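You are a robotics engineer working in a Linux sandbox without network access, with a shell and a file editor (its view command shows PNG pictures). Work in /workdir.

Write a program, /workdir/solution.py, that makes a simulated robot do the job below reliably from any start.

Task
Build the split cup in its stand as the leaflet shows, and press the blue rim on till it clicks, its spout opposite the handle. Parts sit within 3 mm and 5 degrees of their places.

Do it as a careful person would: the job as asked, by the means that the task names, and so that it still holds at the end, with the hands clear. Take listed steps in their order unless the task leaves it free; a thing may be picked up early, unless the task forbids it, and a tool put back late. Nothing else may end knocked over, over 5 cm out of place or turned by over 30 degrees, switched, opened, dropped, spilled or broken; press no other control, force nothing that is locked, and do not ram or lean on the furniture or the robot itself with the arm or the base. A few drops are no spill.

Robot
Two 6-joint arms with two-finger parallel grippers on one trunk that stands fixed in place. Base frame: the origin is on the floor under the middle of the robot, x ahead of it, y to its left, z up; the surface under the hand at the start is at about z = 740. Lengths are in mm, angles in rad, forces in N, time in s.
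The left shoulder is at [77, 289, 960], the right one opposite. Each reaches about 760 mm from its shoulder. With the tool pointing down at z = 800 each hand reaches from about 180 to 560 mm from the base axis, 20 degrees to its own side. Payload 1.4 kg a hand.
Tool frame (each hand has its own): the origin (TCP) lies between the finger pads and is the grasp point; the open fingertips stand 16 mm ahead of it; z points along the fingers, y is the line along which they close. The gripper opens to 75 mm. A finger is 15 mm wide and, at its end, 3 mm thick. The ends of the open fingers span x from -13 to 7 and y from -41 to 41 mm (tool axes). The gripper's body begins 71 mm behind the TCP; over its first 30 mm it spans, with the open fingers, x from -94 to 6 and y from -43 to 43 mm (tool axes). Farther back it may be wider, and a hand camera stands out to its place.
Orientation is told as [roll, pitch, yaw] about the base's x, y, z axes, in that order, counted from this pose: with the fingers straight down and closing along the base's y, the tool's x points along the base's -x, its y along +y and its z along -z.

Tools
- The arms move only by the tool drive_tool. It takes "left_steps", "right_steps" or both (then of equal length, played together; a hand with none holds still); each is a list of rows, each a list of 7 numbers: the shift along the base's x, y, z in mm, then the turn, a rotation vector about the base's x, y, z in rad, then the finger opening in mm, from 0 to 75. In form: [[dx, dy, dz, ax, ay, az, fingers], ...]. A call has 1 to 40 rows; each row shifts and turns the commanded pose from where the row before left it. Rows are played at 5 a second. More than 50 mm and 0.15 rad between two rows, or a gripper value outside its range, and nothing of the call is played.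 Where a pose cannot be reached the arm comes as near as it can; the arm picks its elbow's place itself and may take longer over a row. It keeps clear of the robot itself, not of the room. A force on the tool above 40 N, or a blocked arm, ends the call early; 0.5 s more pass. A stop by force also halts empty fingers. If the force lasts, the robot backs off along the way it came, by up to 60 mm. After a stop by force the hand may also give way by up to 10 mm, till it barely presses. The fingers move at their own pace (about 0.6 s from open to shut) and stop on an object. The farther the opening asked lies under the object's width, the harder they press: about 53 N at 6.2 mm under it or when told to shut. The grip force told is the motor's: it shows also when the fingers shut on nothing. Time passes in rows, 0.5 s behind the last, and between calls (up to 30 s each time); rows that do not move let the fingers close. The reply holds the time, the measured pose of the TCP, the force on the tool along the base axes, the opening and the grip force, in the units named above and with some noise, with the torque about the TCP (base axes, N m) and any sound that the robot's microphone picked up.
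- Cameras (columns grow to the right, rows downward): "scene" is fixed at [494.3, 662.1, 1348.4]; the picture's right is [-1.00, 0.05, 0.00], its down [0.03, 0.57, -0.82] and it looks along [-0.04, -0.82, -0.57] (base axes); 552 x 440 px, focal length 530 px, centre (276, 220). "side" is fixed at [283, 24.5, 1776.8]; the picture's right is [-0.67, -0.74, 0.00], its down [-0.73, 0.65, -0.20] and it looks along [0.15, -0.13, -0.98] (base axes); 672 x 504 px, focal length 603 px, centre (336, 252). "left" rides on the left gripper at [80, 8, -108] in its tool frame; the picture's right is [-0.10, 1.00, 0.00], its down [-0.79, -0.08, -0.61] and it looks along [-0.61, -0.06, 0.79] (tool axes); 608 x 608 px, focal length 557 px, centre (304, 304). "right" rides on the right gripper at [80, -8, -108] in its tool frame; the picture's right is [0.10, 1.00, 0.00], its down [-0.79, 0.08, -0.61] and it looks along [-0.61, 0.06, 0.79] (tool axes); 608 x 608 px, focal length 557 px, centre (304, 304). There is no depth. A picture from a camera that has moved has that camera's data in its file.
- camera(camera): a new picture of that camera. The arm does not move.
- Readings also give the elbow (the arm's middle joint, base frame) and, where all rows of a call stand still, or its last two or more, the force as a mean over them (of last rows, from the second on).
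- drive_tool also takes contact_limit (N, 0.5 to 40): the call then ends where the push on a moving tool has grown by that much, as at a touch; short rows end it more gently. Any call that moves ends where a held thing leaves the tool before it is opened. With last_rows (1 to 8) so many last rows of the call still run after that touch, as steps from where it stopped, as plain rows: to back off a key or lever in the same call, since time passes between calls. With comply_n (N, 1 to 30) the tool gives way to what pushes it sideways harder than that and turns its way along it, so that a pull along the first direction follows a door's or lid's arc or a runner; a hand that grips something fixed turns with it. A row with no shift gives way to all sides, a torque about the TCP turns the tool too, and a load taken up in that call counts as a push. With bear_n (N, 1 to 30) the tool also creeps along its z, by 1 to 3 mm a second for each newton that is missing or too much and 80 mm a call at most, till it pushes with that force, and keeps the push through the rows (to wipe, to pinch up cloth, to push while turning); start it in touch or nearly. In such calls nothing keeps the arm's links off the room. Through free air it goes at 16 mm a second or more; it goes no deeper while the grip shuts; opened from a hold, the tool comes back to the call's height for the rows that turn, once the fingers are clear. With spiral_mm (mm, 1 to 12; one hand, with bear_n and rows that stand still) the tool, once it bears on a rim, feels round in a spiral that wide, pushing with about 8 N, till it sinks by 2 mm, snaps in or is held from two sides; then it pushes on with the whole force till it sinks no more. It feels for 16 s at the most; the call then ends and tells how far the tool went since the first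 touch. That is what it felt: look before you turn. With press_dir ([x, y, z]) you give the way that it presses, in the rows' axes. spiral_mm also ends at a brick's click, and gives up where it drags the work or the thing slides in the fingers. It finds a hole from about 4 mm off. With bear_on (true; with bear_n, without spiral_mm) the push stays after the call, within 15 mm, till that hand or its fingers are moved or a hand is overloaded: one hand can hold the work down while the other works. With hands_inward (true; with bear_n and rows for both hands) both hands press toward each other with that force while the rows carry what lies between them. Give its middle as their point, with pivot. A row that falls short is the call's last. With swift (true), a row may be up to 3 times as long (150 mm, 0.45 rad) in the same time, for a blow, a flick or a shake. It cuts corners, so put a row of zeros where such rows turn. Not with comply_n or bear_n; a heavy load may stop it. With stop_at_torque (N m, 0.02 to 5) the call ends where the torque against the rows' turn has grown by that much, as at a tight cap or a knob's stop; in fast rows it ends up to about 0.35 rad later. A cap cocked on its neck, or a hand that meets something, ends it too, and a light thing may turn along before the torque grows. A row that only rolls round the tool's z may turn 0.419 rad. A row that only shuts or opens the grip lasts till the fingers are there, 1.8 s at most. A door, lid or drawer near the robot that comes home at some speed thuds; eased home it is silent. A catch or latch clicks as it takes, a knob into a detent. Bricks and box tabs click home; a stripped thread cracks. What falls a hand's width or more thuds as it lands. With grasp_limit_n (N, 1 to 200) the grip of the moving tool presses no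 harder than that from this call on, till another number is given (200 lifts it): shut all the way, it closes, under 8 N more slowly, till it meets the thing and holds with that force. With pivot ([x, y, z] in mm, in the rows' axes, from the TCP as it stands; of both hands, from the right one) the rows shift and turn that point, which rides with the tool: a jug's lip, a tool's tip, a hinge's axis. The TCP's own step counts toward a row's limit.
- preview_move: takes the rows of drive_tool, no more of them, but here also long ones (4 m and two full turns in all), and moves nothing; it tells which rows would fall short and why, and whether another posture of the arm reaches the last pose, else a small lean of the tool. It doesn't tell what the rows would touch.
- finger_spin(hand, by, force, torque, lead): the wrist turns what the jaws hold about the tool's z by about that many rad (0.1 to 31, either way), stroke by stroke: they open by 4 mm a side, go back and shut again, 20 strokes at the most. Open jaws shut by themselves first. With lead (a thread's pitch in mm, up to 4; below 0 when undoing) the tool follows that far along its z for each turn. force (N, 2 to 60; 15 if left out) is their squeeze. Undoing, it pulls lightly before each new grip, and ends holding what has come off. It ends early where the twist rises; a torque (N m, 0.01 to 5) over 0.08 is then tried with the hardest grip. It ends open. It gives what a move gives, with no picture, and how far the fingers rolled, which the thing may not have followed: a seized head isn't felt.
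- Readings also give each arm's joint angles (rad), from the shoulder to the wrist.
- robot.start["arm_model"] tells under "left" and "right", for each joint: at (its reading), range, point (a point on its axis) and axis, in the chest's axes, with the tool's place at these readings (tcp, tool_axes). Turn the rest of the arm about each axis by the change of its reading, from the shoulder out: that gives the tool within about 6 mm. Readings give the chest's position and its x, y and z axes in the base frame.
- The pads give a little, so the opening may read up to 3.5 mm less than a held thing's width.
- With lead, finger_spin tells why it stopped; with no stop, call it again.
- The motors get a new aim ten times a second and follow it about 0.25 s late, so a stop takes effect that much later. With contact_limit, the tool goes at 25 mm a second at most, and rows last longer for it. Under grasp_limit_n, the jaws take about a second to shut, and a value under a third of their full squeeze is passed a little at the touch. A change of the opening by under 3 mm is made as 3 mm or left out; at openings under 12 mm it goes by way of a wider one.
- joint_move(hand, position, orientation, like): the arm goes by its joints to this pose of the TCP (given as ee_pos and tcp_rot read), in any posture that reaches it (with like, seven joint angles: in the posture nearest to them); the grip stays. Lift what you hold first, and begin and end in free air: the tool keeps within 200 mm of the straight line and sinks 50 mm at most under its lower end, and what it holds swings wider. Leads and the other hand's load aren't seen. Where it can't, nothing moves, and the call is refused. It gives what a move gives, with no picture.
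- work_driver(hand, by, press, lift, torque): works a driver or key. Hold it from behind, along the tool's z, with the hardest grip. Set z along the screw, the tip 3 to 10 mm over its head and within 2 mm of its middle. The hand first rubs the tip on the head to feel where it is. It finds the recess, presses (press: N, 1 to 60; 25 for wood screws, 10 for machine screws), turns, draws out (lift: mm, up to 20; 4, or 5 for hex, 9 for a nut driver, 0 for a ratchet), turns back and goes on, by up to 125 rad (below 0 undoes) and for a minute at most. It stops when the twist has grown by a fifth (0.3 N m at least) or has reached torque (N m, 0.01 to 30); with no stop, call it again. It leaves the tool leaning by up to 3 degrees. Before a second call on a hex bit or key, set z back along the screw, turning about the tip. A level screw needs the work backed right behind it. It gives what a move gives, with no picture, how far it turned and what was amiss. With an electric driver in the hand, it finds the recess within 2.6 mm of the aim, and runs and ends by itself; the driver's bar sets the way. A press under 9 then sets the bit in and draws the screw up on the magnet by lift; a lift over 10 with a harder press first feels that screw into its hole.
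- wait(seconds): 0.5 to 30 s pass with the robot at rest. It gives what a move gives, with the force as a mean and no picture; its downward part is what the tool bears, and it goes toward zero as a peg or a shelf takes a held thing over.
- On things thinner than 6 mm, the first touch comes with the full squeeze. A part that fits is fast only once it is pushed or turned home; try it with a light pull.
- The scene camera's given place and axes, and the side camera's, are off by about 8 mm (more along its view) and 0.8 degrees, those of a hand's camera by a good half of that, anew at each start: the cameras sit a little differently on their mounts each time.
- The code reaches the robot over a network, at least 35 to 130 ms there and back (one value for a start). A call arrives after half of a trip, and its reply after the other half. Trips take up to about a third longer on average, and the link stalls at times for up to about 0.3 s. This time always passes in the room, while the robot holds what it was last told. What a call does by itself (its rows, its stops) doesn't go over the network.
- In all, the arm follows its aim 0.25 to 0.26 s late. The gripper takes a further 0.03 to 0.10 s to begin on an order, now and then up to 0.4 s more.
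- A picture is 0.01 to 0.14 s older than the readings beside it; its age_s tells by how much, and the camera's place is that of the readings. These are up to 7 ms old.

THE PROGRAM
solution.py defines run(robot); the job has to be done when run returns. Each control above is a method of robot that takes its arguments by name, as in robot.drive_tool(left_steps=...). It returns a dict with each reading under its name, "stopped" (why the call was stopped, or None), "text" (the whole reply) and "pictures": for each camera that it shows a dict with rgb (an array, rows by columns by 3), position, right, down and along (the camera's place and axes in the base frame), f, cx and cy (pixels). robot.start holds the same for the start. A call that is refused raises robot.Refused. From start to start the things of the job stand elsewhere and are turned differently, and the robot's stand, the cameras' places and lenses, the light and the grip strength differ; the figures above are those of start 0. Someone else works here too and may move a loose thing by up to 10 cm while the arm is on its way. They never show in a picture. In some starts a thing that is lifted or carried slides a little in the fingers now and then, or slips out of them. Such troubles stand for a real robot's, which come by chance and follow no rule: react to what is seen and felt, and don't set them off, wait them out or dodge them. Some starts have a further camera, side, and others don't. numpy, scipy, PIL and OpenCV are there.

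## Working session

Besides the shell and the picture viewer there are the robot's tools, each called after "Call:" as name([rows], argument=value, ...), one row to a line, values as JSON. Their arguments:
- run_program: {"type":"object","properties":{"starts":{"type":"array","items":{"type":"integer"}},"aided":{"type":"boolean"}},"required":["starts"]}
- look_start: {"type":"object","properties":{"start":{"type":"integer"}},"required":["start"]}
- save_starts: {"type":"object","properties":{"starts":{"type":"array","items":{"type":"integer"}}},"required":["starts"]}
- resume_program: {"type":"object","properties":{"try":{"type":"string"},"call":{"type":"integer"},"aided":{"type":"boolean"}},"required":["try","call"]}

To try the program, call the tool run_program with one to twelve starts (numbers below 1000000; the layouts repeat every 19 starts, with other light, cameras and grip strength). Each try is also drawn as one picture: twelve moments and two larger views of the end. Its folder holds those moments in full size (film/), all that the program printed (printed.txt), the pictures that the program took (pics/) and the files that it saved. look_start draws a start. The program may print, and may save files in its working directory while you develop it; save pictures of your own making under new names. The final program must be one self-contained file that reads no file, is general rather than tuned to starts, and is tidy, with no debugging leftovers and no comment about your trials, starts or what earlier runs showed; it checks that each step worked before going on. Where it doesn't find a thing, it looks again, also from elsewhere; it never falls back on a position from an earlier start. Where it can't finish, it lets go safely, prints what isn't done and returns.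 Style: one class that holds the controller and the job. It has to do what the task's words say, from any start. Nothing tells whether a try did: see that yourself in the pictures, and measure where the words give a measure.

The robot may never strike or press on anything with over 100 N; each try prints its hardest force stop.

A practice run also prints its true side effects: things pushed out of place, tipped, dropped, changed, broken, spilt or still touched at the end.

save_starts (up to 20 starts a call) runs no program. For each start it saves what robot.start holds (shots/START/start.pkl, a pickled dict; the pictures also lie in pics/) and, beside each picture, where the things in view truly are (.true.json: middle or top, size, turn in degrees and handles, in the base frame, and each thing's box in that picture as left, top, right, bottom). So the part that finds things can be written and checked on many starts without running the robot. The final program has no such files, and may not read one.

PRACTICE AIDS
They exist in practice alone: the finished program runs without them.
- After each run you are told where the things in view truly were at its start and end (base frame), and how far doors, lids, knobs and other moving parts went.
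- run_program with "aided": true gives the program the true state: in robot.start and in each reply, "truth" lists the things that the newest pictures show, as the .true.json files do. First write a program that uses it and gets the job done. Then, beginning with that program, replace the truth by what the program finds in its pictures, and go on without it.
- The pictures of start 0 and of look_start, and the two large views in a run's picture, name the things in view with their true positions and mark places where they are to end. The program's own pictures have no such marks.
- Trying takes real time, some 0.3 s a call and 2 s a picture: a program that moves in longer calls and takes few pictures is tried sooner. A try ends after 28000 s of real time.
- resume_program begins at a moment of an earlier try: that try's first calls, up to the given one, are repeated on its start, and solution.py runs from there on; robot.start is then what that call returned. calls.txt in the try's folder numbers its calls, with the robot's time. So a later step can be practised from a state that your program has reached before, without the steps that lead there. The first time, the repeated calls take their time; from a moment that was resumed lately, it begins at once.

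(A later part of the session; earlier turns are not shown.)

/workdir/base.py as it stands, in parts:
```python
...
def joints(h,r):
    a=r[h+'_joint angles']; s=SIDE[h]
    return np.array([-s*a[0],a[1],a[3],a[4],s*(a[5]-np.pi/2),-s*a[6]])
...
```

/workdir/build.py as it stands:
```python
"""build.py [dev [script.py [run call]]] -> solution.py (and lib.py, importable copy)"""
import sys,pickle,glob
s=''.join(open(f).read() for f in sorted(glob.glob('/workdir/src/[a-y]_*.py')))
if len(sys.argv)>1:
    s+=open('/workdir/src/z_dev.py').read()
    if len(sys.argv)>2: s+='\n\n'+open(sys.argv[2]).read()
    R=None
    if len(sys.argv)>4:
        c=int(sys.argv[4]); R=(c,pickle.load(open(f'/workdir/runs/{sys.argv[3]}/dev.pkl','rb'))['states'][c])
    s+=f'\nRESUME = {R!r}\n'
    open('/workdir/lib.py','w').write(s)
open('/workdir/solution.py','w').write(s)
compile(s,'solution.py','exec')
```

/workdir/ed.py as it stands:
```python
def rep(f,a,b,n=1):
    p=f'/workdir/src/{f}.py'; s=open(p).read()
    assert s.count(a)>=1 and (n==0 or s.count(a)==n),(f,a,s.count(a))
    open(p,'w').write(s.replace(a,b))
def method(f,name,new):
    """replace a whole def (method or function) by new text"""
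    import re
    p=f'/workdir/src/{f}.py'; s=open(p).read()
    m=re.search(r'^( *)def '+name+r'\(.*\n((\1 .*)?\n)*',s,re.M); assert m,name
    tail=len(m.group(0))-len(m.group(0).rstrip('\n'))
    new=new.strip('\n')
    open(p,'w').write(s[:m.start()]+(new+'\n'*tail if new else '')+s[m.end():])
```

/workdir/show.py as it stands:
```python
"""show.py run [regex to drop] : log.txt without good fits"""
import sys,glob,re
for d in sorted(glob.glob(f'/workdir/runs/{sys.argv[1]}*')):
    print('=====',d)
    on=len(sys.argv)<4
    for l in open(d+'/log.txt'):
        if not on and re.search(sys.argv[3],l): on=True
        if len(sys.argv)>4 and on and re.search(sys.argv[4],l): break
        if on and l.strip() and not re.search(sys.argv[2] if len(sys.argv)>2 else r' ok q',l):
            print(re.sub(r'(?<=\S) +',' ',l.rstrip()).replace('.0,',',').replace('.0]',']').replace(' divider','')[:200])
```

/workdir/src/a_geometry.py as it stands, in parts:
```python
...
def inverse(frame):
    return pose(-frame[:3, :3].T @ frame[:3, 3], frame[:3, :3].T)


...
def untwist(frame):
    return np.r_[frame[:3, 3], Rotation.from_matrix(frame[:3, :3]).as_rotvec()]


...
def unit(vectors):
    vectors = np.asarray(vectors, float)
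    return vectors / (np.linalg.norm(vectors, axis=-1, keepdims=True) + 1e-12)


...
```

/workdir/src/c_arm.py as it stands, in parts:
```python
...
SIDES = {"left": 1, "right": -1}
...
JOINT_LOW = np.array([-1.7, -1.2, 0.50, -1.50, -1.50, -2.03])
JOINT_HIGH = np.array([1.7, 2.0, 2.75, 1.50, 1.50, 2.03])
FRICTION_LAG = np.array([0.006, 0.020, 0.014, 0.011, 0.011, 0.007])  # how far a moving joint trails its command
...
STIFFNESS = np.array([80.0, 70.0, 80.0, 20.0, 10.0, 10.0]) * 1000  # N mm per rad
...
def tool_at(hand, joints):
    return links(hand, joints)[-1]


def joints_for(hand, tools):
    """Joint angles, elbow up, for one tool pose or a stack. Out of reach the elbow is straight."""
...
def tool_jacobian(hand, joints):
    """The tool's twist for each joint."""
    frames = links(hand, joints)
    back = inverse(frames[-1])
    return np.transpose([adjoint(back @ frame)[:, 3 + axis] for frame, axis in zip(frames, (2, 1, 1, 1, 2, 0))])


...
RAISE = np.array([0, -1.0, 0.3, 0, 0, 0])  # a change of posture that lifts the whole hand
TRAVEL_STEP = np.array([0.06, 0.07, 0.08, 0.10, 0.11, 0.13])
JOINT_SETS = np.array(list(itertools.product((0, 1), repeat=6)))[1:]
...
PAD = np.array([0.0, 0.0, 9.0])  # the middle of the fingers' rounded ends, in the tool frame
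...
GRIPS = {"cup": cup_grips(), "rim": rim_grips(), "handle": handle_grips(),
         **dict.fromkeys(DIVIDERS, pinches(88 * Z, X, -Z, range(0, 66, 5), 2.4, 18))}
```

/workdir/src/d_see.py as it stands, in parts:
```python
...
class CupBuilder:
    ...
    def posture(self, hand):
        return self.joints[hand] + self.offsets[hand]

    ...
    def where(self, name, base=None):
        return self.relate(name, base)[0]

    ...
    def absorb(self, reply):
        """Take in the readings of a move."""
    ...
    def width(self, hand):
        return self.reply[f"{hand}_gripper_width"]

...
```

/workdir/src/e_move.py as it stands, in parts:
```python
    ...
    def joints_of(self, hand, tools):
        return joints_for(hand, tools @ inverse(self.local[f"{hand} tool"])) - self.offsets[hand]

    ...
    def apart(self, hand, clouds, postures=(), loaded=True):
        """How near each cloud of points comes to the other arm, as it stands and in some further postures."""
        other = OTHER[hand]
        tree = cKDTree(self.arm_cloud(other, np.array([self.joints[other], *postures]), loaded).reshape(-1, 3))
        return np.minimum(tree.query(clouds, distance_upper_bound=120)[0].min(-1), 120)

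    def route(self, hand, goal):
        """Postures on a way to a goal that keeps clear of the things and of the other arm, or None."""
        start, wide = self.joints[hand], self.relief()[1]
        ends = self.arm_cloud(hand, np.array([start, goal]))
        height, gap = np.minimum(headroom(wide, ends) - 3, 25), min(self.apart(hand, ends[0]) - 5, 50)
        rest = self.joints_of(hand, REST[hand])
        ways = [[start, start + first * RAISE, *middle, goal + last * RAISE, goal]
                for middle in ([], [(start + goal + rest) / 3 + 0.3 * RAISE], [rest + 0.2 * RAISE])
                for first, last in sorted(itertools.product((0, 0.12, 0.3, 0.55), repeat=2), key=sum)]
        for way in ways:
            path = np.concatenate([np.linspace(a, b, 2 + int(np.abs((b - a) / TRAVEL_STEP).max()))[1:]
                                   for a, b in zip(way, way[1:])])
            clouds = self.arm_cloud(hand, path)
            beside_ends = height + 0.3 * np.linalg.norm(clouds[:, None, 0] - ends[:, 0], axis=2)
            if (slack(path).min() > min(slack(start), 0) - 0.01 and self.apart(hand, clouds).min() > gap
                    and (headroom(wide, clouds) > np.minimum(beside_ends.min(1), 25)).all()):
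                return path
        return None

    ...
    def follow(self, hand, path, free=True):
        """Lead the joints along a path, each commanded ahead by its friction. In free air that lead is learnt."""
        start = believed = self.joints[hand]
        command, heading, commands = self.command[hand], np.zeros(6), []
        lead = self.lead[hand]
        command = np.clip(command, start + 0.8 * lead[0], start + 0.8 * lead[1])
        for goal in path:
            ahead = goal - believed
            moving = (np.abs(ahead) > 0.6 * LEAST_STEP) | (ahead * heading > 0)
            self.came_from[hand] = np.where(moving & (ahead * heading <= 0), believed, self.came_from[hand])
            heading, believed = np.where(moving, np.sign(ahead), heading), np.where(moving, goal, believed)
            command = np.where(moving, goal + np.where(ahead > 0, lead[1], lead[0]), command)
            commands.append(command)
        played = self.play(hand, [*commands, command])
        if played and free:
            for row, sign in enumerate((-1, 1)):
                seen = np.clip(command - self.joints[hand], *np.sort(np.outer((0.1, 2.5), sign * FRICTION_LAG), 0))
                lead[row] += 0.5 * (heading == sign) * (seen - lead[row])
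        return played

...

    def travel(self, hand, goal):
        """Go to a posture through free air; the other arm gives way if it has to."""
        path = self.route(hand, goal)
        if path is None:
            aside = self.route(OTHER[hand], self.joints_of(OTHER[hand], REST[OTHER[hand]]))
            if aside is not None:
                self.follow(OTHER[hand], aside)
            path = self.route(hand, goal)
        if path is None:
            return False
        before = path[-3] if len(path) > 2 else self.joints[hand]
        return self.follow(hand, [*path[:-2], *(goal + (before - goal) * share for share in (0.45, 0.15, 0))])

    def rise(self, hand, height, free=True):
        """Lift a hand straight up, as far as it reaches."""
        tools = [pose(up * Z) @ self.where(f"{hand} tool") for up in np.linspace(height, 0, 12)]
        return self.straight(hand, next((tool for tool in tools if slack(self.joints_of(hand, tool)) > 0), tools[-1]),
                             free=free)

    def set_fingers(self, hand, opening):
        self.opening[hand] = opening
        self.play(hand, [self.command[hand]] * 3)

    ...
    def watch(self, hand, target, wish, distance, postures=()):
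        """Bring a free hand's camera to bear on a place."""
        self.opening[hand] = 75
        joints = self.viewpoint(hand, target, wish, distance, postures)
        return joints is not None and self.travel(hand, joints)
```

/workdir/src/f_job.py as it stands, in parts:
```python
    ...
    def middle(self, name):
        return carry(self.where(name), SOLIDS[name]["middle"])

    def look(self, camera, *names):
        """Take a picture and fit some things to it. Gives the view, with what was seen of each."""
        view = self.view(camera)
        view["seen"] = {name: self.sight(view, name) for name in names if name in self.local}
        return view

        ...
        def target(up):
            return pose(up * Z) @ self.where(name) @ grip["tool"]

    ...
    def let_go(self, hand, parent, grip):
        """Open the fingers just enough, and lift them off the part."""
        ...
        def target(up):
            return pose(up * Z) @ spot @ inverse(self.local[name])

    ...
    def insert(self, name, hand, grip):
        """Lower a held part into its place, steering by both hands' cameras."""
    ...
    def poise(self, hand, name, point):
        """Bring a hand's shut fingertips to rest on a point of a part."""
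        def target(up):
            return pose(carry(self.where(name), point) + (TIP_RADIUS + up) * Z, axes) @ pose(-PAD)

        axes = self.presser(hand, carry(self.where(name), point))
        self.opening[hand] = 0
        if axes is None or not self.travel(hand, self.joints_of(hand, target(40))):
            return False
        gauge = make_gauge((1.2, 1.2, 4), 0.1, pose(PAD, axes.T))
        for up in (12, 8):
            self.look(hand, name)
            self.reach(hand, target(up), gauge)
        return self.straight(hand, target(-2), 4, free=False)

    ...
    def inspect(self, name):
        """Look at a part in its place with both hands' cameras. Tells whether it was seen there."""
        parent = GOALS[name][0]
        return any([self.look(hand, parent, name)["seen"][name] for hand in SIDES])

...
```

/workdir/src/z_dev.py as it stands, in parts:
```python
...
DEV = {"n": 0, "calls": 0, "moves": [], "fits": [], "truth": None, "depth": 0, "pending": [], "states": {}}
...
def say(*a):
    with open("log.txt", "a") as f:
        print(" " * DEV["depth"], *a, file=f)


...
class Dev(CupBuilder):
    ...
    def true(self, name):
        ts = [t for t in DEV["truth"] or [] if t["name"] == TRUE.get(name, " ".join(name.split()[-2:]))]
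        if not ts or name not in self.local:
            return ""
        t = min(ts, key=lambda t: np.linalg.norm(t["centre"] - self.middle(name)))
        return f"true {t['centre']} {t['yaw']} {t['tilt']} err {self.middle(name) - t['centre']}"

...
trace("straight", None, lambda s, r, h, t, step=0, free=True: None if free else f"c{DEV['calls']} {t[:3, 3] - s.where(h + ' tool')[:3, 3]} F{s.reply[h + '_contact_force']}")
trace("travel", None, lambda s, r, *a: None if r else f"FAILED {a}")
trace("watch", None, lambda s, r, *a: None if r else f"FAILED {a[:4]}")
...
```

View /workdir/v/m.png

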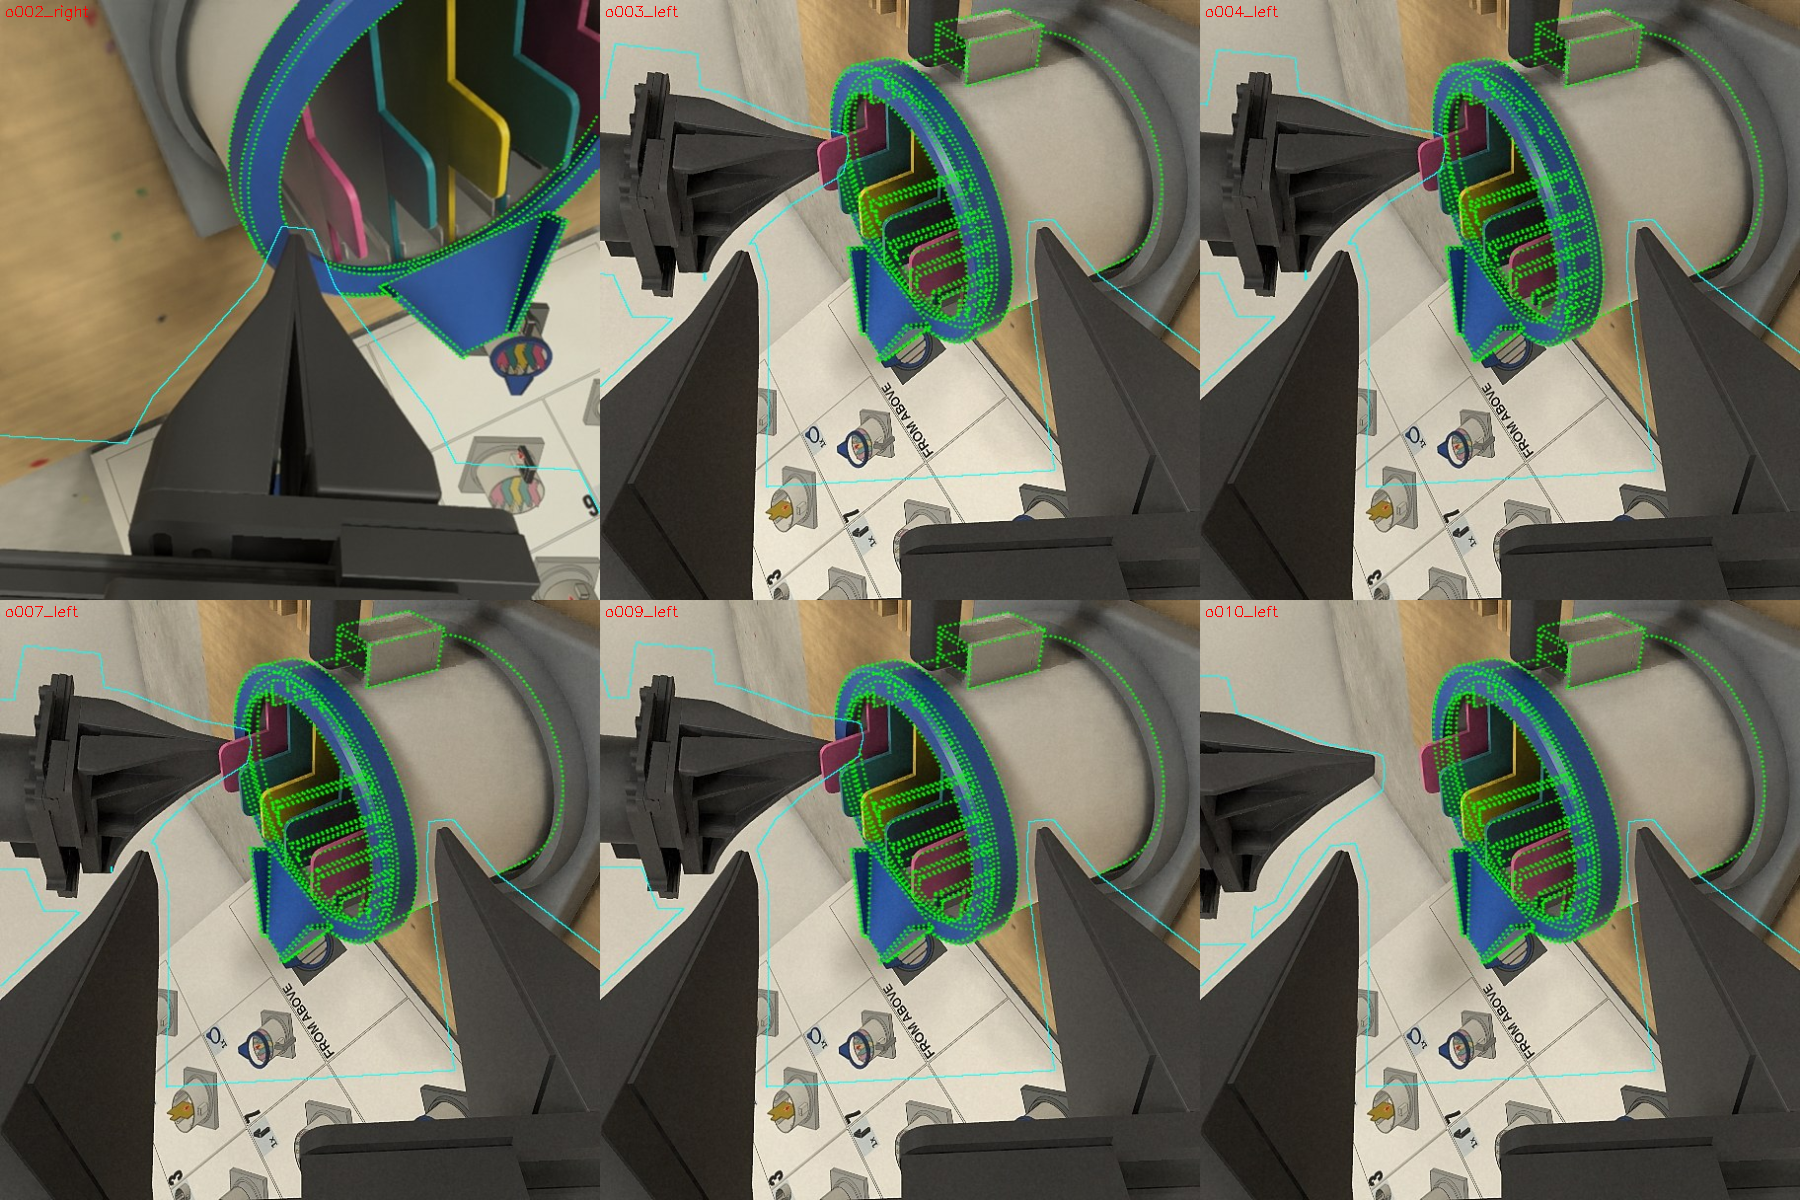

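```bash
cd /workdir && cat > /tmp/e.py <<'EOF'
import sys; sys.path.insert(0,'/workdir')
from ed import *
method('e_move','play','''
    def play(self, commands):
        """Command a series of postures for one hand or for both. Tells whether all of them were played."""
        steps = {}
        for hand, postures in commands.items():
            tools = tool_at(hand, [self.command[hand], *np.clip(postures, JOINT_LOW - 0.025, JOINT_HIGH + 0.025)])
            steps[hand] = np.array([np.r_[b[:3, 3] - a[:3, 3], untwist(b @ inverse(a))[3:]]
                                    for a, b in zip(tools, tools[1:])])
            self.command[hand] = joints_for(hand, tools[-1])
        sizes = np.linalg.norm(np.reshape(list(steps.values()), (len(steps), -1, 2, 3)), axis=3) / LONGEST_ROW
        counts = 1 + sizes.max((0, 2)).astype(int)
        rows = {hand: np.c_[step / counts[:, None], np.full(len(step), self.opening[hand])].repeat(counts, 0).tolist()
                for hand, step in steps.items()}
        for first in range(0, counts.sum(), 40):
            self.absorb(self.robot.drive_tool(**{f"{hand}_steps": rows[hand][first:first + 40] for hand in rows}))
            if self.reply["stopped"] or "short" in self.reply["text"]:
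                self.command.update({hand: self.joints[hand] for hand in rows})
                return False
        return True
''')
rep('e_move','self.play(hand, [*commands, command])','self.play({hand: [*commands, command]})')
rep('e_move','self.play(hand, [self.command[hand]] * 3)','self.play({hand: [self.command[hand]] * 3})')
rep('e_move','min(self.apart(hand, ends[0]) - 5, 50)','min(self.apart(hand, ends[0]) - 5, gap)')
rep('e_move','def route(self, hand, goal):','def route(self, hand, goal, gap=50):')
rep('e_move','def travel(self, hand, goal):','def travel(self, hand, goal, gap=50):')
rep('e_move','self.route(hand, goal)','self.route(hand, goal, gap)',2)
rep('c_arm','TRAVEL_STEP =','LONGEST_ROW = (48, 0.145)\nTRAVEL_STEP =')
rep('f_job','self.joints_of(hand, target(40))):','self.joints_of(hand, target(40)), gap=25):')
method('f_job','bear','''
    def bear(self, force):
        """Command the joints so far ahead that their springs push both hands' fingertips down with a force."""
        commands = {}
        for hand, side in SIDES.items():
            push = self.where(f"{hand} tool")[:3, :3].T @ unit((0, -0.1 * side, -1)) * force
            strain = tool_jacobian(hand, self.posture(hand)).T @ np.r_[push, np.cross(PAD, push)] / STIFFNESS
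            command = self.joints[hand] + strain + np.clip(strain, -FRICTION_LAG, FRICTION_LAG)
            commands[hand] = np.linspace(self.command[hand], command, 5)[1:]
        return self.play(commands)
''')
method('z_dev','play','''
    def play(self, commands):
        q0, c0 = dict(self.joints), dict(self.command)
        r = super().play(commands)
        for hand in commands:
            DEV["moves"].append((hand, q0[hand], c0[hand], np.array(commands[hand]), self.joints[hand], self.reply[hand + "_contact_force"], self.width(hand), DEV["calls"]))
        return r
''')
EOF
python /tmp/e.py
cat > s_press.py <<'EOF'
def script(b):
    b.let_go("right","cup",GRIPS["rim"][0])
    say(b.poise("right","rim",(65.5,0,12.8)))
    say(b.poise("left","rim",(-65.5,0,12.8)))
    p0={h:b.where(h+" tool")[:3,3] for h in SIDES}
    for f in (0,4,8,12,16,20,24,28):
        b.bear(f); b.look("left","cup","rim"); b.look("right","cup","rim")
        say(f,[(b.reply[h+"_contact_force"],b.where(h+" tool")[:3,3]-p0[h]) for h in SIDES],b.true("rim"),b.true("cup"))
        if b.clicks: break
    b.bear(0); b.rise("right",50); b.rise("left",50); b.watch("left",b.middle("rim"),(-.7,.7,.3),260); b.inspect("rim"); say([t for t in DEV["truth"] if t["name"] in("spout rim","split cup","cup handle")])
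EOF
python build.py dev s_press.py 010_start7 329
```

```text
(no output)
```

Call:
resume_program(try="010_start7", call=329, aided=true)

```text
start 7: the program ran to its end; ended at 440 s after 5 calls; force stops 0; side effects: none; picture: runs/012_start7/film.png
truly, at the start (base frame, mm): split cup middle [520.0, 172.0, 791.0], turned -15.0 degrees; wide divider middle [470.0, -305.0, 801.0], turned -90.0 degrees; medium divider middle [470.0, -185.0, 801.0], turned -90.0 degrees; medium divider middle [470.0, -345.0, 801.0], turned -90.0 degrees; narrow divider middle [470.0, -267.0, 801.0], turned -90.0 degrees; narrow divider middle [470.0, -227.0, 801.0], turned -90.0 degrees; cup handle middle [405.0, 204.0, 757.0], turned 33.0 degrees; spout rim middle [619.0, -260.0, 765.0], turned -167.0 degrees; cup stand middle [505.0, -35.0, 763.0], turned -90.0 degrees; split cup board middle [555.0, -35.0, 777.0], turned -90.0 degrees
truly, at the end (base frame, mm): split cup middle [497.0, -36.0, 809.0], turned -87.0 degrees; wide divider middle [504.0, -36.0, 823.0], turned -87.0 degrees; medium divider middle [505.0, -58.0, 823.0], turned -87.0 degrees; medium divider middle [504.0, -14.0, 823.0], turned -87.0 degrees; narrow divider middle [503.0, 8.0, 823.0], turned -87.0 degrees; narrow divider middle [506.0, -80.0, 823.0], turned -87.0 degrees; cup handle middle [421.0, -40.0, 812.0], turned -87.0 degrees; spout rim middle [519.0, -35.0, 861.0], turned -88.0 degrees; cup stand middle [505.0, -35.0, 763.0], turned -90.0 degrees; split cup board middle [555.0, -35.0, 777.0], turned -90.0 degrees; split cup leaflet middle [830.0, -35.0, 873.0], turned -90.0 degrees
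Traceback (most recent call last):
  File "solution.py", line 1567, in run
    script(b)
    ~~~~~~^^^
  File "solution.py", line 1582, in script
    say(b.poise("right","rim",(65.5,0,12.8)))
        ~~~~~~~^^^^^^^^^^^^^^^^^^^^^^^^^^^^^
  File "solution.py", line 1369, in poise
    if axes is None or not self.travel(hand, self.joints_of(hand, target(40)), gap=25):
                           ~~~~~~~~~~~^^^^^^^^^^^^^^^^^^^^^^^^^^^^^^^^^^^^^^^^^^^^^^^^
  File "solution.py", line 1530, in new
    out = after(self, r, *a, **k)
TypeError: <lambda>() got an unexpected keyword argument 'gap'

done ['cup', 'wide divider', 'first medium divider', 'second medium divider', 'first narrow divider', 'second narrow divider', 'handle'] calls 334 pics 0 cpu 0 t 439.9
```

```bash
cd /workdir && cat runs/012_start7/log.txt | cut -c1-430
```

```text
 > let_go c329 t431 
  < set_fingers right 21 -> 20.8 0.1
  < straight c332 [-0.9 -0.3  1.5] F[-0.2, 0.2, -4.1]
 Traceback (most recent call last):
  File "solution.py", line 1567, in run
    script(b)
    ~~~~~~^^^
  File "solution.py", line 1582, in script
    say(b.poise("right","rim",(65.5,0,12.8)))
        ~~~~~~~^^^^^^^^^^^^^^^^^^^^^^^^^^^^^
  File "solution.py", line 1369, in poise
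    if axes is None or not self.travel(hand, self.joints_of(hand, target(40)), gap=25):
                           ~~~~~~~~~~~^^^^^^^^^^^^^^^^^^^^^^^^^^^^^^^^^^^^^^^^^^^^^^^^
  File "solution.py", line 1530, in new
    out = after(self, r, *a, **k)
TypeError: <lambda>() got an unexpected keyword argument 'gap'
```

```bash
cd /workdir && sed -i 's/trace("travel", None, lambda s, r, \*a:/trace("travel", None, lambda s, r, *a, **k:/' src/z_dev.py && python build.py dev s_press.py 010_start7 329
```

```text
(no output)
```

Call:
resume_program(try="010_start7", call=329, aided=true)

```text
start 7: the program ran to its end; ended at 483 s after 50 calls; force stops 0; side effects: none; picture: runs/013_start7/film.png
truly, at the start (base frame, mm): split cup middle [520.0, 172.0, 791.0], turned -15.0 degrees; wide divider middle [470.0, -305.0, 801.0], turned -90.0 degrees; medium divider middle [470.0, -185.0, 801.0], turned -90.0 degrees; medium divider middle [470.0, -345.0, 801.0], turned -90.0 degrees; narrow divider middle [470.0, -267.0, 801.0], turned -90.0 degrees; narrow divider middle [470.0, -227.0, 801.0], turned -90.0 degrees; cup handle middle [405.0, 204.0, 757.0], turned 33.0 degrees; spout rim middle [619.0, -260.0, 765.0], turned -167.0 degrees; cup stand middle [505.0, -35.0, 763.0], turned -90.0 degrees; split cup board middle [555.0, -35.0, 777.0], turned -90.0 degrees
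truly, at the end (base frame, mm): split cup middle [498.0, -36.0, 809.0], turned -87.0 degrees; wide divider middle [505.0, -36.0, 823.0], turned -87.0 degrees; medium divider middle [506.0, -58.0, 823.0], turned -87.0 degrees; medium divider middle [504.0, -14.0, 823.0], turned -87.0 degrees; narrow divider middle [504.0, 8.0, 823.0], turned -87.0 degrees; narrow divider middle [506.0, -80.0, 823.0], turned -87.0 degrees; cup handle middle [421.0, -40.0, 812.0], turned -87.0 degrees; spout rim middle [519.0, -35.0, 860.0], turned -87.0 degrees; cup stand middle [505.0, -35.0, 763.0], turned -90.0 degrees; split cup board middle [555.0, -35.0, 777.0], turned -90.0 degrees; split cup leaflet middle [830.0, -35.0, 873.0], turned -90.0 degrees
done ['cup', 'wide divider', 'first medium divider', 'second medium divider', 'first narrow divider', 'second narrow divider', 'handle'] calls 379 pics 22 cpu 7 t 482.4
```

```bash
cd /workdir && cat runs/013_start7/log.txt | cut -c1-430
```

```text
 > let_go c329 t431 
  < set_fingers right 21 -> 20.8 0.1
  < straight c332 [-0.9 -0.3  1.5] F[-0.2, 0.2, -4.1]
 o1 right rim ok q0.58 e65 s1 [-1.4 -0.1  0.1 -5.1 17.9 26.1]
 < reach c336 [-0.5 -0.1 -0.6 -0.   0.1  0. ]
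 o2 right rim ok q0.55 e55 s2 [-0.6 -0.7 -0.4  9.1  2.5  2.3]
 < reach c341 [ 0.4  0.2 -0.1 -0.  -0.1  0.1]
 < straight c342 [-1.4  0.2 -3.3] F[-1.6, -0.6, 3.8]
 True
 o3 left rim ok q0.57 e66 s5 [  2.9   0.7  -1.3 -15.6  -4.1   1.9]
 < reach c345 [ 0.4 -0.7 -0.3 -0.  -0.  -0. ]
 o4 left rim ok q0.56 e64 s2 [ 0.8  1.  -0.4 -5.8 -0.7  5.1]
 < reach c348 [-0.4  0.5  0.6  0.  -0.1 -0.1]
 < straight c349 [-1.3  0.2 -1.5] F[6.7, -2.0, 2.4]
 True
 o5 left cup ok q0.65 e26 s5 [-1.8  0.3  0.3 -0.6 -3.3 10.3]
 o5 left rim ok q0.62 e78 s11 [  0.7   0.1  -2.1   3.4 -13.2   5.6]
 o6 right cup ok q0.71 e34 s6 [ 1.  -3.1  1.6  0.8 -2.6  7.1]
 o6 right rim ok q0.57 e60 s15 [-2.   2.8 -1.6 -4.2 -9.5  9.2]
 0 [([-0.1, 0.5, 0.2], array([ 0.4, -0.7,  1.2])), ([-8.8, -2.0, -2.1], array([ 0.8, -0.3,  1. ]))] true [519.0, -35.0, 861.0] -87.0 0 err [13.4 12.2 -2.8] true [498.0, -36.0, 809.0] -87.0 0 err [11.7 12.1 -1.3]
 o7 left cup ok q0.49 e14 s14 [-1.4  0.  -0.8 -4.8  5.2  4.1]
 o7 left rim ok q0.56 e62 s15 [ -0.1  -0.6  -0.6  14.6 -11.1  -0.5]
 o8 right cup ok q0.43 e13 s5 [-1.   1.2 -2.6 -0.5  0.9 -3.2]
 o8 right rim ok q0.54 e51 s5 [-0.3  0.2 -0.8  9.   1.5  7.3]
 4 [([-2.8, 0.5, 5.6], array([-0. , -0.7,  0.5])), ([-1.5, -0.3, 6.1], array([-0.9, -1.6,  0.7]))] true [518.0, -35.0, 861.0] -87.0 0 err [14.  12.1 -2.4] true [498.0, -36.0, 809.0] -87.0 0 err [11.7 12.2 -1.3]
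 !! 356 None ['heard: snap']
 o9 left cup ok q0.54 e19 s4 [-0.4  0.8 -0.2  6.   0.1 -2.6]
 o9 left rim ok q0.52 e49 s44 [ 0.1 -1.4 -1.1 17.8 -9.3 -3.7]
 o10 right cup ok q0.44 e11 s2 [ 0.4  0.2  0.3 -2.2  4.4 -2.9]
 o10 right rim ok q0.53 e50 s16 [ 0.4 -0.5 -1.   3.6  9.1  8.3]
 8 [([0.1, 0.7, 11.7], array([-0.8, -1.3, -0.7])), ([-8.2, -2.8, 9.6], array([-1.2, -2. , -0.3]))] true [518.0, -35.0, 860.0] -87.0 0 err [13.4 12.  -1.4] true [498.0, -36.0, 809.0] -87.0 0 err [11.7 12.2 -1.1]
 o11 left cup ok q0.54 e16 s2 [-0.9 -0.8  1.  -1.1  3.3  1.9]
 o11 left rim ok q0.54 e53 s35 [ -0.1  -1.2  -1.1  10.5 -11.8  -3.3]
 o12 right cup ok q0.45 e10 s3 [ 0.3  0.4 -0.8 -4.7  0.4 -2.3]
 o12 right rim ok q0.53 e49 s19 [ 0.3 -0.7 -1.1  1.2  7.4  7. ]
 12 [([-8.1, 4.3, 14.5], array([-0.8, -1.2, -1.4])), ([-5.7, -1.6, 15.0], array([-1.7, -2. , -0.5]))] true [518.0, -35.0, 860.0] -87.0 0 err [13.1 12.  -1.6] true [498.0, -36.0, 809.0] -87.0 0 err [11.6 12.2 -1.1]
 o13 left cup ok q0.52 e13 s4 [-0.9 -0.5 -0.  -2.3  4.6  2.4]
 o13 left rim ok q0.54 e54 s24 [ 0.2 -0.7 -1.4  7.5 -9.4 -3.3]
 o14 right cup ok q0.45 e10 s2 [ 0.1  0.1 -0.5 -3.4  3.4 -1.8]
 o14 right rim ok q0.53 e50 s13 [ 0.2 -0.6 -0.8  0.2  6.5  6.8]
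 16 [([-6.9, 4.6, 19.3], array([-0.5, -1.3, -1.6])), ([-3.2, -2.6, 20.5], array([-2.1, -1.8, -0.3]))] true [518.0, -35.0, 860.0] -87.0 0 err [12.8 12.1 -1.7] true [498.0, -36.0, 809.0] -87.0 0 err [11.5 12.3 -1. ]
 o15 left cup ok q0.47 e9 s9 [-1.  -0.2 -0.4 -3.2  6.4  3.1]
 o15 left rim ok q0.54 e54 s26 [ 0.1 -0.3 -1.7  4.4 -8.3 -1.8]
 o16 right cup BAD q0.40 e6 s11 [-0.1 -0.1 -1.8 -6.  -6.8  1. ]
 o16 right rim ok q0.53 e46 s41 [ 0.5 -1.4 -1.5 -1.8  3.5  7.7]
 20 [([-5.4, 4.8, 24.8], array([-0.6, -1.4, -2.1])), ([-4.2, -3.5, 24.1], array([-2.5, -1.9, -0.8]))] true [518.0, -35.0, 860.0] -87.0 0 err [12.6 12.1 -1.7] true [498.0, -36.0, 809.0] -87.0 0 err [11.3 12.3 -0.9]
 o17 left cup BAD q0.34 e0 s4 [-1.4 -1.   1.8  1.7  3.7 -0.7]
 o17 left rim BAD q0.21 e-34 s3 [ 0.5  0.3 -0.5 -2.5  2.  -8.4]
 o18 right cup BAD q0.13 e-19 s2 [-0.4  0.3 -1.4 -1.4 -2.2  1.1]
 o18 right rim BAD q0.14 e-48 s2 [-0.2  0.6 -0.1 -0.9 -2.8  2.5]
 24 [([-0.9, 3.0, 29.0], array([-2.6, -0.5, -9. ])), ([1.6, -1.7, 27.7], array([-4.8, -2.6, -6.5]))] true [519.0, -35.0, 860.0] -87.0 0 err [11.6 12.1 -1.7] true [498.0, -36.0, 809.0] -87.0 0 err [11.3 12.3 -0.9]
 o19 left cup BAD q0.27 e-4 s1 [-0.5 -0.4 -0.1 -0.7  3.5 -0.3]
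 o19 left rim BAD q0.18 e-41 s4 [ 0.5 -0.8 -0.5 -3.1  3.  -1.9]
 o20 right cup BAD q0.13 e-14 s0 [ 0.  -0.1 -0.3 -0.7 -0.9  1. ]
 o20 right rim BAD q0.14 e-47 s1 [ 0.4 -0.2  0.3 -0.9 -2.5  3.4]
 28 [([-9.9, 6.9, 32.0], array([ -3.3,  -1.3, -10.3])), ([-5.1, -3.5, 33.3], array([-5., -3., -7.]))] true [519.0, -35.0, 860.0] -87.0 0 err [11.6 12.1 -1.7] true [498.0, -36.0, 809.0] -87.0 0 err [11.3 12.3 -0.9]
 o21 left cup ok q0.67 e28 s6 [-1.   0.5  2.1 -3.1 -1.2 17.1]
 o21 left rim ok q0.64 e69 s6 [  1.    1.4  -0.9   3.6 -15.3   5.1]
 o22 right cup ok q0.50 e9 s6 [-0.6 -1.2  3.9  1.2 -0.8  5.1]
 o22 right rim ok q0.61 e77 s20 [-1.4  2.5 -0.1 -0.1  1.3  5.6]
 < inspect True off [ 0.5  0.3  2.3  4.2  8.6 30.7] true [519.0, -35.0, 860.0] -87.0 0 err [12.  12.3 -1.8]
 [{'name': 'split cup', 'centre': [498.0, -36.0, 809.0], 'size': [135.0, 125.0, 85.0], 'yaw': -87.0, 'tilt': 0, 'foot_top_z': [767.0, 852.0]}, {'name': 'cup handle', 'centre': [421.0, -40.0, 812.0], 'size': [16.0, 47.0, 72.0], 'yaw': -87.0, 'tilt': 2, 'foot_top_z': [776.0, 849.0]}, {'name': 'spout rim', 'centre': [519.0, -35.0, 860.0], 'size': [144.0, 146.0, 31.0], 'yaw': -87.0, 'tilt': 0, 'foot_top_z': [844.0, 876.0]}]
```

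```bash
cd /workdir && python show.py 010 ' ok q|reach c|confirm|set_fing|let_go|> take|> insert|< place|insert True|take True|BAD' | cut -c1-170 | grep -v "holds True.*off \[ *-\?[0-9][0-9][0-9]" | awk '/=====/{n++} n==3 || /inspect|=====|plan/'
```

```text
===== /workdir/runs/010_start1
  < plan left grip18 dir [ 2. -50. -86.] spot [[0.9, 0.5, 0, 284], [-0.5, 0.9, 0, -80.3], [0, 0, 1, 739.2]]
  < plan right grip3 dir [ 16. 30. -94.] spot None
  < inspect True off [ 0.4 -0.8 0.8 -2.2 2.8 -1.2] true [497, -85, 809] -90.0 0 err [-3.5 -1.4 -0. ]
  < plan right grip6 dir [ 50. -0. -87.] spot None
  < inspect True off [-0.5 -0.9 0.3 -6. 2.9 -0.5] true [504, -85, 823] -90.0 0 err [-3.2 -1.5 -1.3]
  < plan right grip5 dir [ 42. -0. -91.] spot None
  < inspect True off [ 0. 0. -0.3 -10.4 1.2 -0.1] true [504, -107, 823] -90.0 0 err [-2.1 -1.9 -2.2]
  < plan right grip6 dir [ 50. -0. -87.] spot None
  < inspect True off [ 0.2 -1.2 0.5 -7.8 1.3 -0.3] true [504, -64, 823] -90.0 0 err [-3.2 -1.3 -1.8]
  < plan right grip5 dir [ 42. 2. -91.] spot None
  < inspect True off [ -0.3 -0.7 0.1 -15. 0.9 -0.2] true [504, -129, 823] -90.0 0 err [-2.9 -1.8 -2.2]
  < plan right grip6 dir [ 50. 2. -87.] spot None
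  < inspect True off [-1. 0.1 0.6 -3.7 5.2 -0.2] true [505, -41, 823] -90.0 0 err [-3. -1.2 -1.9]
  < plan left grip13 dir [ 28. -19. -94.] spot [[-0, 0.5, -0.9, 329.4], [-0, -0.9, -0.5, -6.4], [-1, 0, 0, 745.6]]
  < plan left grip18 dir [ 29. 17. -94.] spot None
  < inspect True off [-0. 1.4 13.6 58.1 65.5 0.8] true [420, -89, 826] -88.0 5 err [-3. 1.9 -3.8]
  < plan right grip39 dir [ 12. 48. -87.] spot None
  < inspect True off [ 1.2 2.5 2.6 8.8 -11. 10.3] true [518, -85, 861] -89.0 0 err [-1.9 -3.3 -2.6]
===== /workdir/runs/010_start5
  < plan left grip67 dir [ 18. 46. -87.] spot None
  < inspect True off [-0.3 -0.4 2. -3.4 -6. 11.4] true [497, -35, 809] -89.0 0 err [-2.6 0.7 1.6]
  < plan right grip6 dir [ 50. -0. -87.] spot None
  < plan right grip6 dir [ 50. 1. -87.] spot None
  < inspect True off [ 0.1 -1.8 -0.1 -19.2 6.7 -1.6] true [504, -35, 823] -89.0 0 err [-2.5 0.7 0.6]
  < plan right grip6 dir [ 50. 0. -87.] spot None
  < inspect True off [ -0. -0.5 0.1 -12. 2.5 3.2] true [505, -57, 823] -89.0 0 err [-2.4 1.2 -0.1]
  < plan right grip7 dir [ 57. 0. -82.] spot None
  < inspect True off [-0.1 -1. 0.3 -6.7 5.3 -2.9] true [504, -13, 823] -89.0 0 err [-2.7 0.8 -1.4]
  < plan right grip6 dir [ 50. 2. -87.] spot None
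  < inspect True off [-0.4 -0.6 0.4 -3.5 1.6 -1.2] true [505, -79, 823] -89.0 0 err [-3. 1.2 -1.5]
  < plan right grip8 dir [ 64. 2. -77.] spot None
  < inspect True off [-0.6 1.3 0.7 0.1 3.5 0.4] true [506, 9, 823] -89.0 0 err [-3.4 1.5 -1.7]
  < plan left grip31 dir [ 26. 22. -94.] spot [[-0, 0.5, -0.9, 329.5], [-0, -0.9, -0.5, -34.7], [-1, 0, 0, 744.5]]
  < plan left grip1 dir [ 16. -20. -97.] spot [[-0, 0.9, -0.5, 328.8], [-0, -0.5, -0.9, 45.7], [-1, 0, 0, 744.4]]
  < plan left grip18 dir [ 17. 30. -94.] spot None
  < inspect True off [ 2.9 1.7 6.2 73.3 6.6 29.6] true [420, -40, 830] -87.0 8 err [ -2.1 2. -16.5]
  < plan right grip53 dir [ -0. 50. -87.] spot None
  < inspect True off [ 1.2 2.5 0.9 19.1 -10.3 6. ] true [518, -36, 861] -89.0 0 err [-1.6 2.6 -5.6]
===== /workdir/runs/010_start7
 > survey c0 t0
 < survey [ 18.1 -2.6 -3. -6.1 13.3 -65.2] [ 9.9 -13.5 -3.4 -57.5 0.9 22.5]
 > place c23 t72 cup
  < plan left grip25 dir [ 12. 48. -87.] spot None
   < straight c31 [ 4.1 -1.4 6.4] F[1.4, -1, -4.3]
   < watch FAILED ('right', array([516. , -28.6, 779.4]), array([-0.8, -0.5, 0.6]), 240)
   < holds True w4.0 off [ -4.5 -9.1 29.4 -29.4 14.4 -9. ] true [490, -32, 838] -90.0 2 err [10.6 6.9 0.6]
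   < holds True w4.0 off [-0.3 -1.9 16.9 -0.8 -4. -5.1] true [496, -35, 825] -90.0 0 err [10.6 6.4 0.9]
   < holds True w4.0 off [ 0.8 1. 24.2 12. -12.3 0.7] true [498, -36, 832] -90.0 1 err [10.9 6.8 1.1]
   < holds True w4.0 off [ 0.1 0.7 21.2 8.6 -8.9 1.5] true [498, -36, 830] -90.0 1 err [10.7 7.3 0.3]
   < straight c56 [ 0.9 -1.4 -2. ] F[0.6, 0.2, 3.3]
   < holds True w4.0 off [-1.2 -0.1 0.9 2.1 -3. 2.9] true [497, -35, 810] -89.0 0 err [11. 7.3 0.2]
    < straight c62 [-2.5 1.8 -8.3] F[0, 1.2, -4.2]
  < inspect True off [-0.7 -0.7 1.8 -1.9 -8.3 6.9] true [497, -34, 809] -89.0 0 err [10.6 6. 2.2]
 > place c65 t110 wide
  < plan right grip7 dir [ 57. 1. -82.] spot None
   < straight c74 [ 0.9 -0. 0.8] F[-0.6, -1.3, -3.8]
   < holds True w1.5 off [ -4.2 -4.2 100.4 -5.9 3.9 -0.8] true [500, -30, 924] -90.0 0 err [12.8 8.8 0.7]
   < holds True w1.5 off [-1.6 -0.2 85.7 -5.4 6.6 2.3] true [504, -32, 909] -89.0 0 err [12.9 8.1 0.8]
   < holds True w1.5 off [-0.7 0.5 85.8 -2.8 2.2 -0.5] true [504, -33, 909] -89.0 0 err [13.6 8.4 1. ]
   < straight c90 [-0.6 0.4 2.3] F[8.7, 6.2, 1.3]
   < holds True w1.5 off [ 0.4 -0.5 60.6 -3.2 -1. -1.7] true [504, -35, 884] -89.0 0 err [12.7 9.3 0.6]
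   < straight c93 [-1.2 -0.4 -4.7] F[4.5, 4.9, 2]
   < straight c94 [-0.5 0.7 -0.7] F[0.1, 1.8, 1.7]
   < straight c95 [-0.6 0. -1. ] F[-0.6, 2, 3.1]
    < straight c98 [-0.4 1.2 2.2] F[-1.3, 0.8, -5.3]
  < inspect True off [-0.6 0.6 -0.4 21.3 6. 1. ] true [503, -35, 823] -89.0 0 err [13.5 9.6 0.6]
 > place c101 t157 first medium
  < plan right grip7 dir [ 57. 1. -82.] spot None
   < straight c111 [0.1 0.5 0.7] F[0, -1.5, -4.4]
   < holds True w1.5 off [ -3.6 -3.3 104.8 -11. 5.8 5.7] true [501, -53, 928] -89.0 1 err [14.4 9.7 -0.2]
   < holds True w1.5 off [ 1. -0.5 84.3 -5.3 -1.4 -3.4] true [504, -58, 908] -90.0 0 err [14.1 10.4 -0.8]
   < straight c122 [-0.5 0.5 -1.3] F[6, 3.5, 2.2]
   < holds True w1.5 off [ 0.2 -0.1 64.4 0.5 0.6 -1.1] true [504, -57, 888] -90.0 0 err [14.1 10. -0.8]
   < straight c125 [-0.6 -0.3 -0.7] F[0.5, -0.5, 2.9]
   < straight c126 [ 0.6 -0.7 -0.6] F[-0.5, 0.5, 3.8]
   < straight c127 [-0.5 -0.3 -1.5] F[1, 0.5, 3.3]
    < straight c130 [-1.7 -1. 0.7] F[2.5, 1.1, -3.3]
  < inspect True off [ 0.6 -0.7 0.3 -6.1 0.2 -3.5] true [504, -58, 823] -89.0 0 err [13.7 10.3 0.2]
 > place c133 t193 second medium
  < plan right grip8 dir [ 64. 1. -77.] spot None
   < straight c141 [-1.1 -0.3 -0.1] F[0.5, 0.7, -3.4]
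   < holds True w1.5 off [ -1.3 -7.5 101.8 -14.4 -4.6 12.2] true [496, -11, 925] -89.0 1 err [14.2 10.4 -0.9]
   < holds True w1.5 off [ 1.4 0.9 87.7 4. 1.3 -6.3] true [504, -14, 911] -90.0 0 err [13.7 10.6 -1.1]
   < holds True w1.5 off [ 0. -0.4 85.5 -2.8 1.7 7.8] true [503, -13, 908] -89.0 0 err [13.8 11. -0.2]
   < straight c157 [-0.4 0.5 0.1] F[0.2, -0.1, 2.7]
   < holds True w1.5 off [ 0.4 -0.4 62.2 -3.2 1.4 -1.9] true [504, -14, 886] -90.0 0 err [12.7 11.3 -1.6]
   < straight c160 [-0.8 -0.1 -0.8] F[0.9, -0.6, 2.8]
   < straight c161 [-0.5 0.2 -0.3] F[1.2, 0.6, 2.7]
   < straight c162 [-0.6 0.3 -1.5] F[0.8, 1, 3.3]
    < straight c165 [-2.2 -1.7 -1.4] F[0.5, 0.8, -2.9]
  < inspect True off [-0.2 -0.7 0.3 -8.6 -1.4 -1.4] true [504, -14, 823] -89.0 0 err [12.6 11.6 -0.5]
 > place c168 t237 first narrow
  < plan right grip6 dir [ 50. 4. -87.] spot None
   < straight c177 [-2.2 -0.6 -3.3] F[-0.5, 0.2, -3.7]
   < holds True w1.5 off [ -3.4 -1.6 105.9 1.8 2.2 3.7] true [503, -76, 930] -89.0 0 err [14.6 11.2 -1.6]
   < holds True w1.5 off [ 0.6 0.9 88. -0.8 1.6 -1. ] true [506, -80, 912] -90.0 0 err [14.2 11.2 -1.5]
   < straight c188 [-0.6 0.9 0.3] F[9.2, 4.1, 1.3]
   < holds True w1.5 off [ 0.2 0.1 62.1 -1.7 2.1 0.4] true [505, -80, 885] -89.0 0 err [14.4 11.4 -0.4]
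   < straight c191 [ 0.2 0.6 -0.9] F[1, -0.2, 2.9]
   < straight c192 [ 0.2 0.5 -0.5] F[-0.9, 0, 2.7]
   < straight c193 [ 0.1 0.3 -0.6] F[0.1, -0.9, 3.7]
    < straight c196 [-0. 0.1 0.4] F[-2.5, -2.1, -3.9]
  < inspect True off [ 0.6 -0.7 0.2 -0. 0.7 -4.1] true [504, -80, 823] -89.0 0 err [14.5 10.7 -0.4]
 > place c199 t272 second narrow
  < plan right grip8 dir [ 64. 4. -77.] spot None
   < straight c208 [ 0.2 -0.3 -1.7] F[-0.4, -0.8, -4]
   < holds True w1.5 off [ -4.4 -5.5 103.8 -9. 3.5 5.1] true [498, 13, 927] -89.0 0 err [13. 11.1 -1.6]
   < holds True w1.5 off [-0.1 0.3 86.1 -2. -0. -2.6] true [504, 8, 909] -90.0 0 err [12.5 12.2 -1.4]
   < straight c221 [-0.6 0. -1. ] F[6, 7.1, 1.7]
   < holds True w1.5 off [ 0.2 -0.1 63.2 -3.9 3.7 -11.2] true [504, 8, 887] -90.0 0 err [12.2 11.6 -2.3]
   < straight c224 [-1.2 0.5 -2.8] F[7.2, 6.2, 1.6]
   < straight c225 [-0.6 -0.4 0.1] F[0.8, -0.2, 2.9]
   < straight c226 [-0.2 0. -0.6] F[1.4, 0.3, 3.9]
    < straight c229 [-0.4 -0.2 0.9] F[-0.7, -1.3, -3.3]
  < inspect True off [-0. -0.2 0.4 -0.5 5.6 -4.5] true [504, 8, 823] -89.0 0 err [11.9 11.5 -1.1]
 > place c232 t316 handle
  < plan left grip18 dir [-34. 6. -94.] spot None
   < straight c253 [ 0.8 -0.2 4.4] F[-0.2, -0.6, -3.5]
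   < holds True w13.0 off [ -2.4 -6.4 40.2 -12.8 35.9 -25.7] true [414, -35, 852] -90.0 2 err [12.7 10.4 -1.7]
   < holds True w13.0 off [-2.5 -1.6 38.1 5.1 -3.7 13.3] true [418, -35, 849] -88.0 1 err [13.3 10.1 -1.2]
   < holds True w13.0 off [ -0.3 -1.7 39. 9. -16.5 4.7] true [418, -37, 850] -88.0 2 err [13.3 10.2 -1.4]
   < holds True w13.0 off [-2.2 -1.9 36.3 -4.1 -7.5 15.2] true [418, -36, 848] -87.0 1 err [13.1 10.9 -1.9]
   < holds True w13.0 off [ -0. -1.7 39.7 6.7 -21.3 5.2] true [418, -38, 851] -88.0 2 err [13.3 11.1 -1.7]
   < straight c281 [-1.4 0.5 0.9] F[-5.7, 3.6, 3.6]
   < holds True w13.0 off [-0.6 0.4 15.6 8.8 -0.1 -7.7] true [420, -38, 827] -88.0 1 err [13.2 11.6 -1.9]
   < straight c284 [-1.9 1.4 -1.7] F[-1.7, 3.7, 4.8]
    < straight c287 [ 0.6 -1.1 4.5] F[2.6, -1.5, -5]
  < inspect True off [ 0. 1.5 0.5 28.3 1.8 7.4] true [421, -41, 813] -87.0 2 err [13. 13.7 -3.5]
 > place c290 t382 rim
  < plan right grip270 dir [ 24. -43. -87.] spot None
   < straight c310 [2.4 3.2 7.8] F[-0.5, 0, -3.3]
   < holds True w10.8 off [ -2. -3.9 28.2 -14.1 8. 0.2] true [514, -34, 886] -89.0 1 err [13. 12.7 -2.3]
   < holds True w10.8 off [ 0.8 -1.6 16.9 11.9 14.7 -7.6] true [517, -37, 875] -89.0 1 err [12. 12.7 -2.2]
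   < holds True w10.8 off [ 0.7 -0.5 17.6 15.9 20.3 -7.7] true [517, -37, 876] -89.0 1 err [13.1 12.8 -2.5]
   < straight c327 [-1.8 -0.9 -5.6] F[-8.9, -4.6, 3.2]
   < holds True w10.8 off [-0.5 0.9 3. 2.4 4.4 1.1] true [519, -35, 862] -88.0 1 err [12.7 12.4 -3.5]
    < straight c332 [-1.1 -0.5 -0.4] F[-0.6, -0.9, -3.9]
  < inspect True off [ 0.1 0.2 3.1 4.6 3. 12.9] true [519, -35, 861] -88.0 0 err [11.9 12. -2.4]
```

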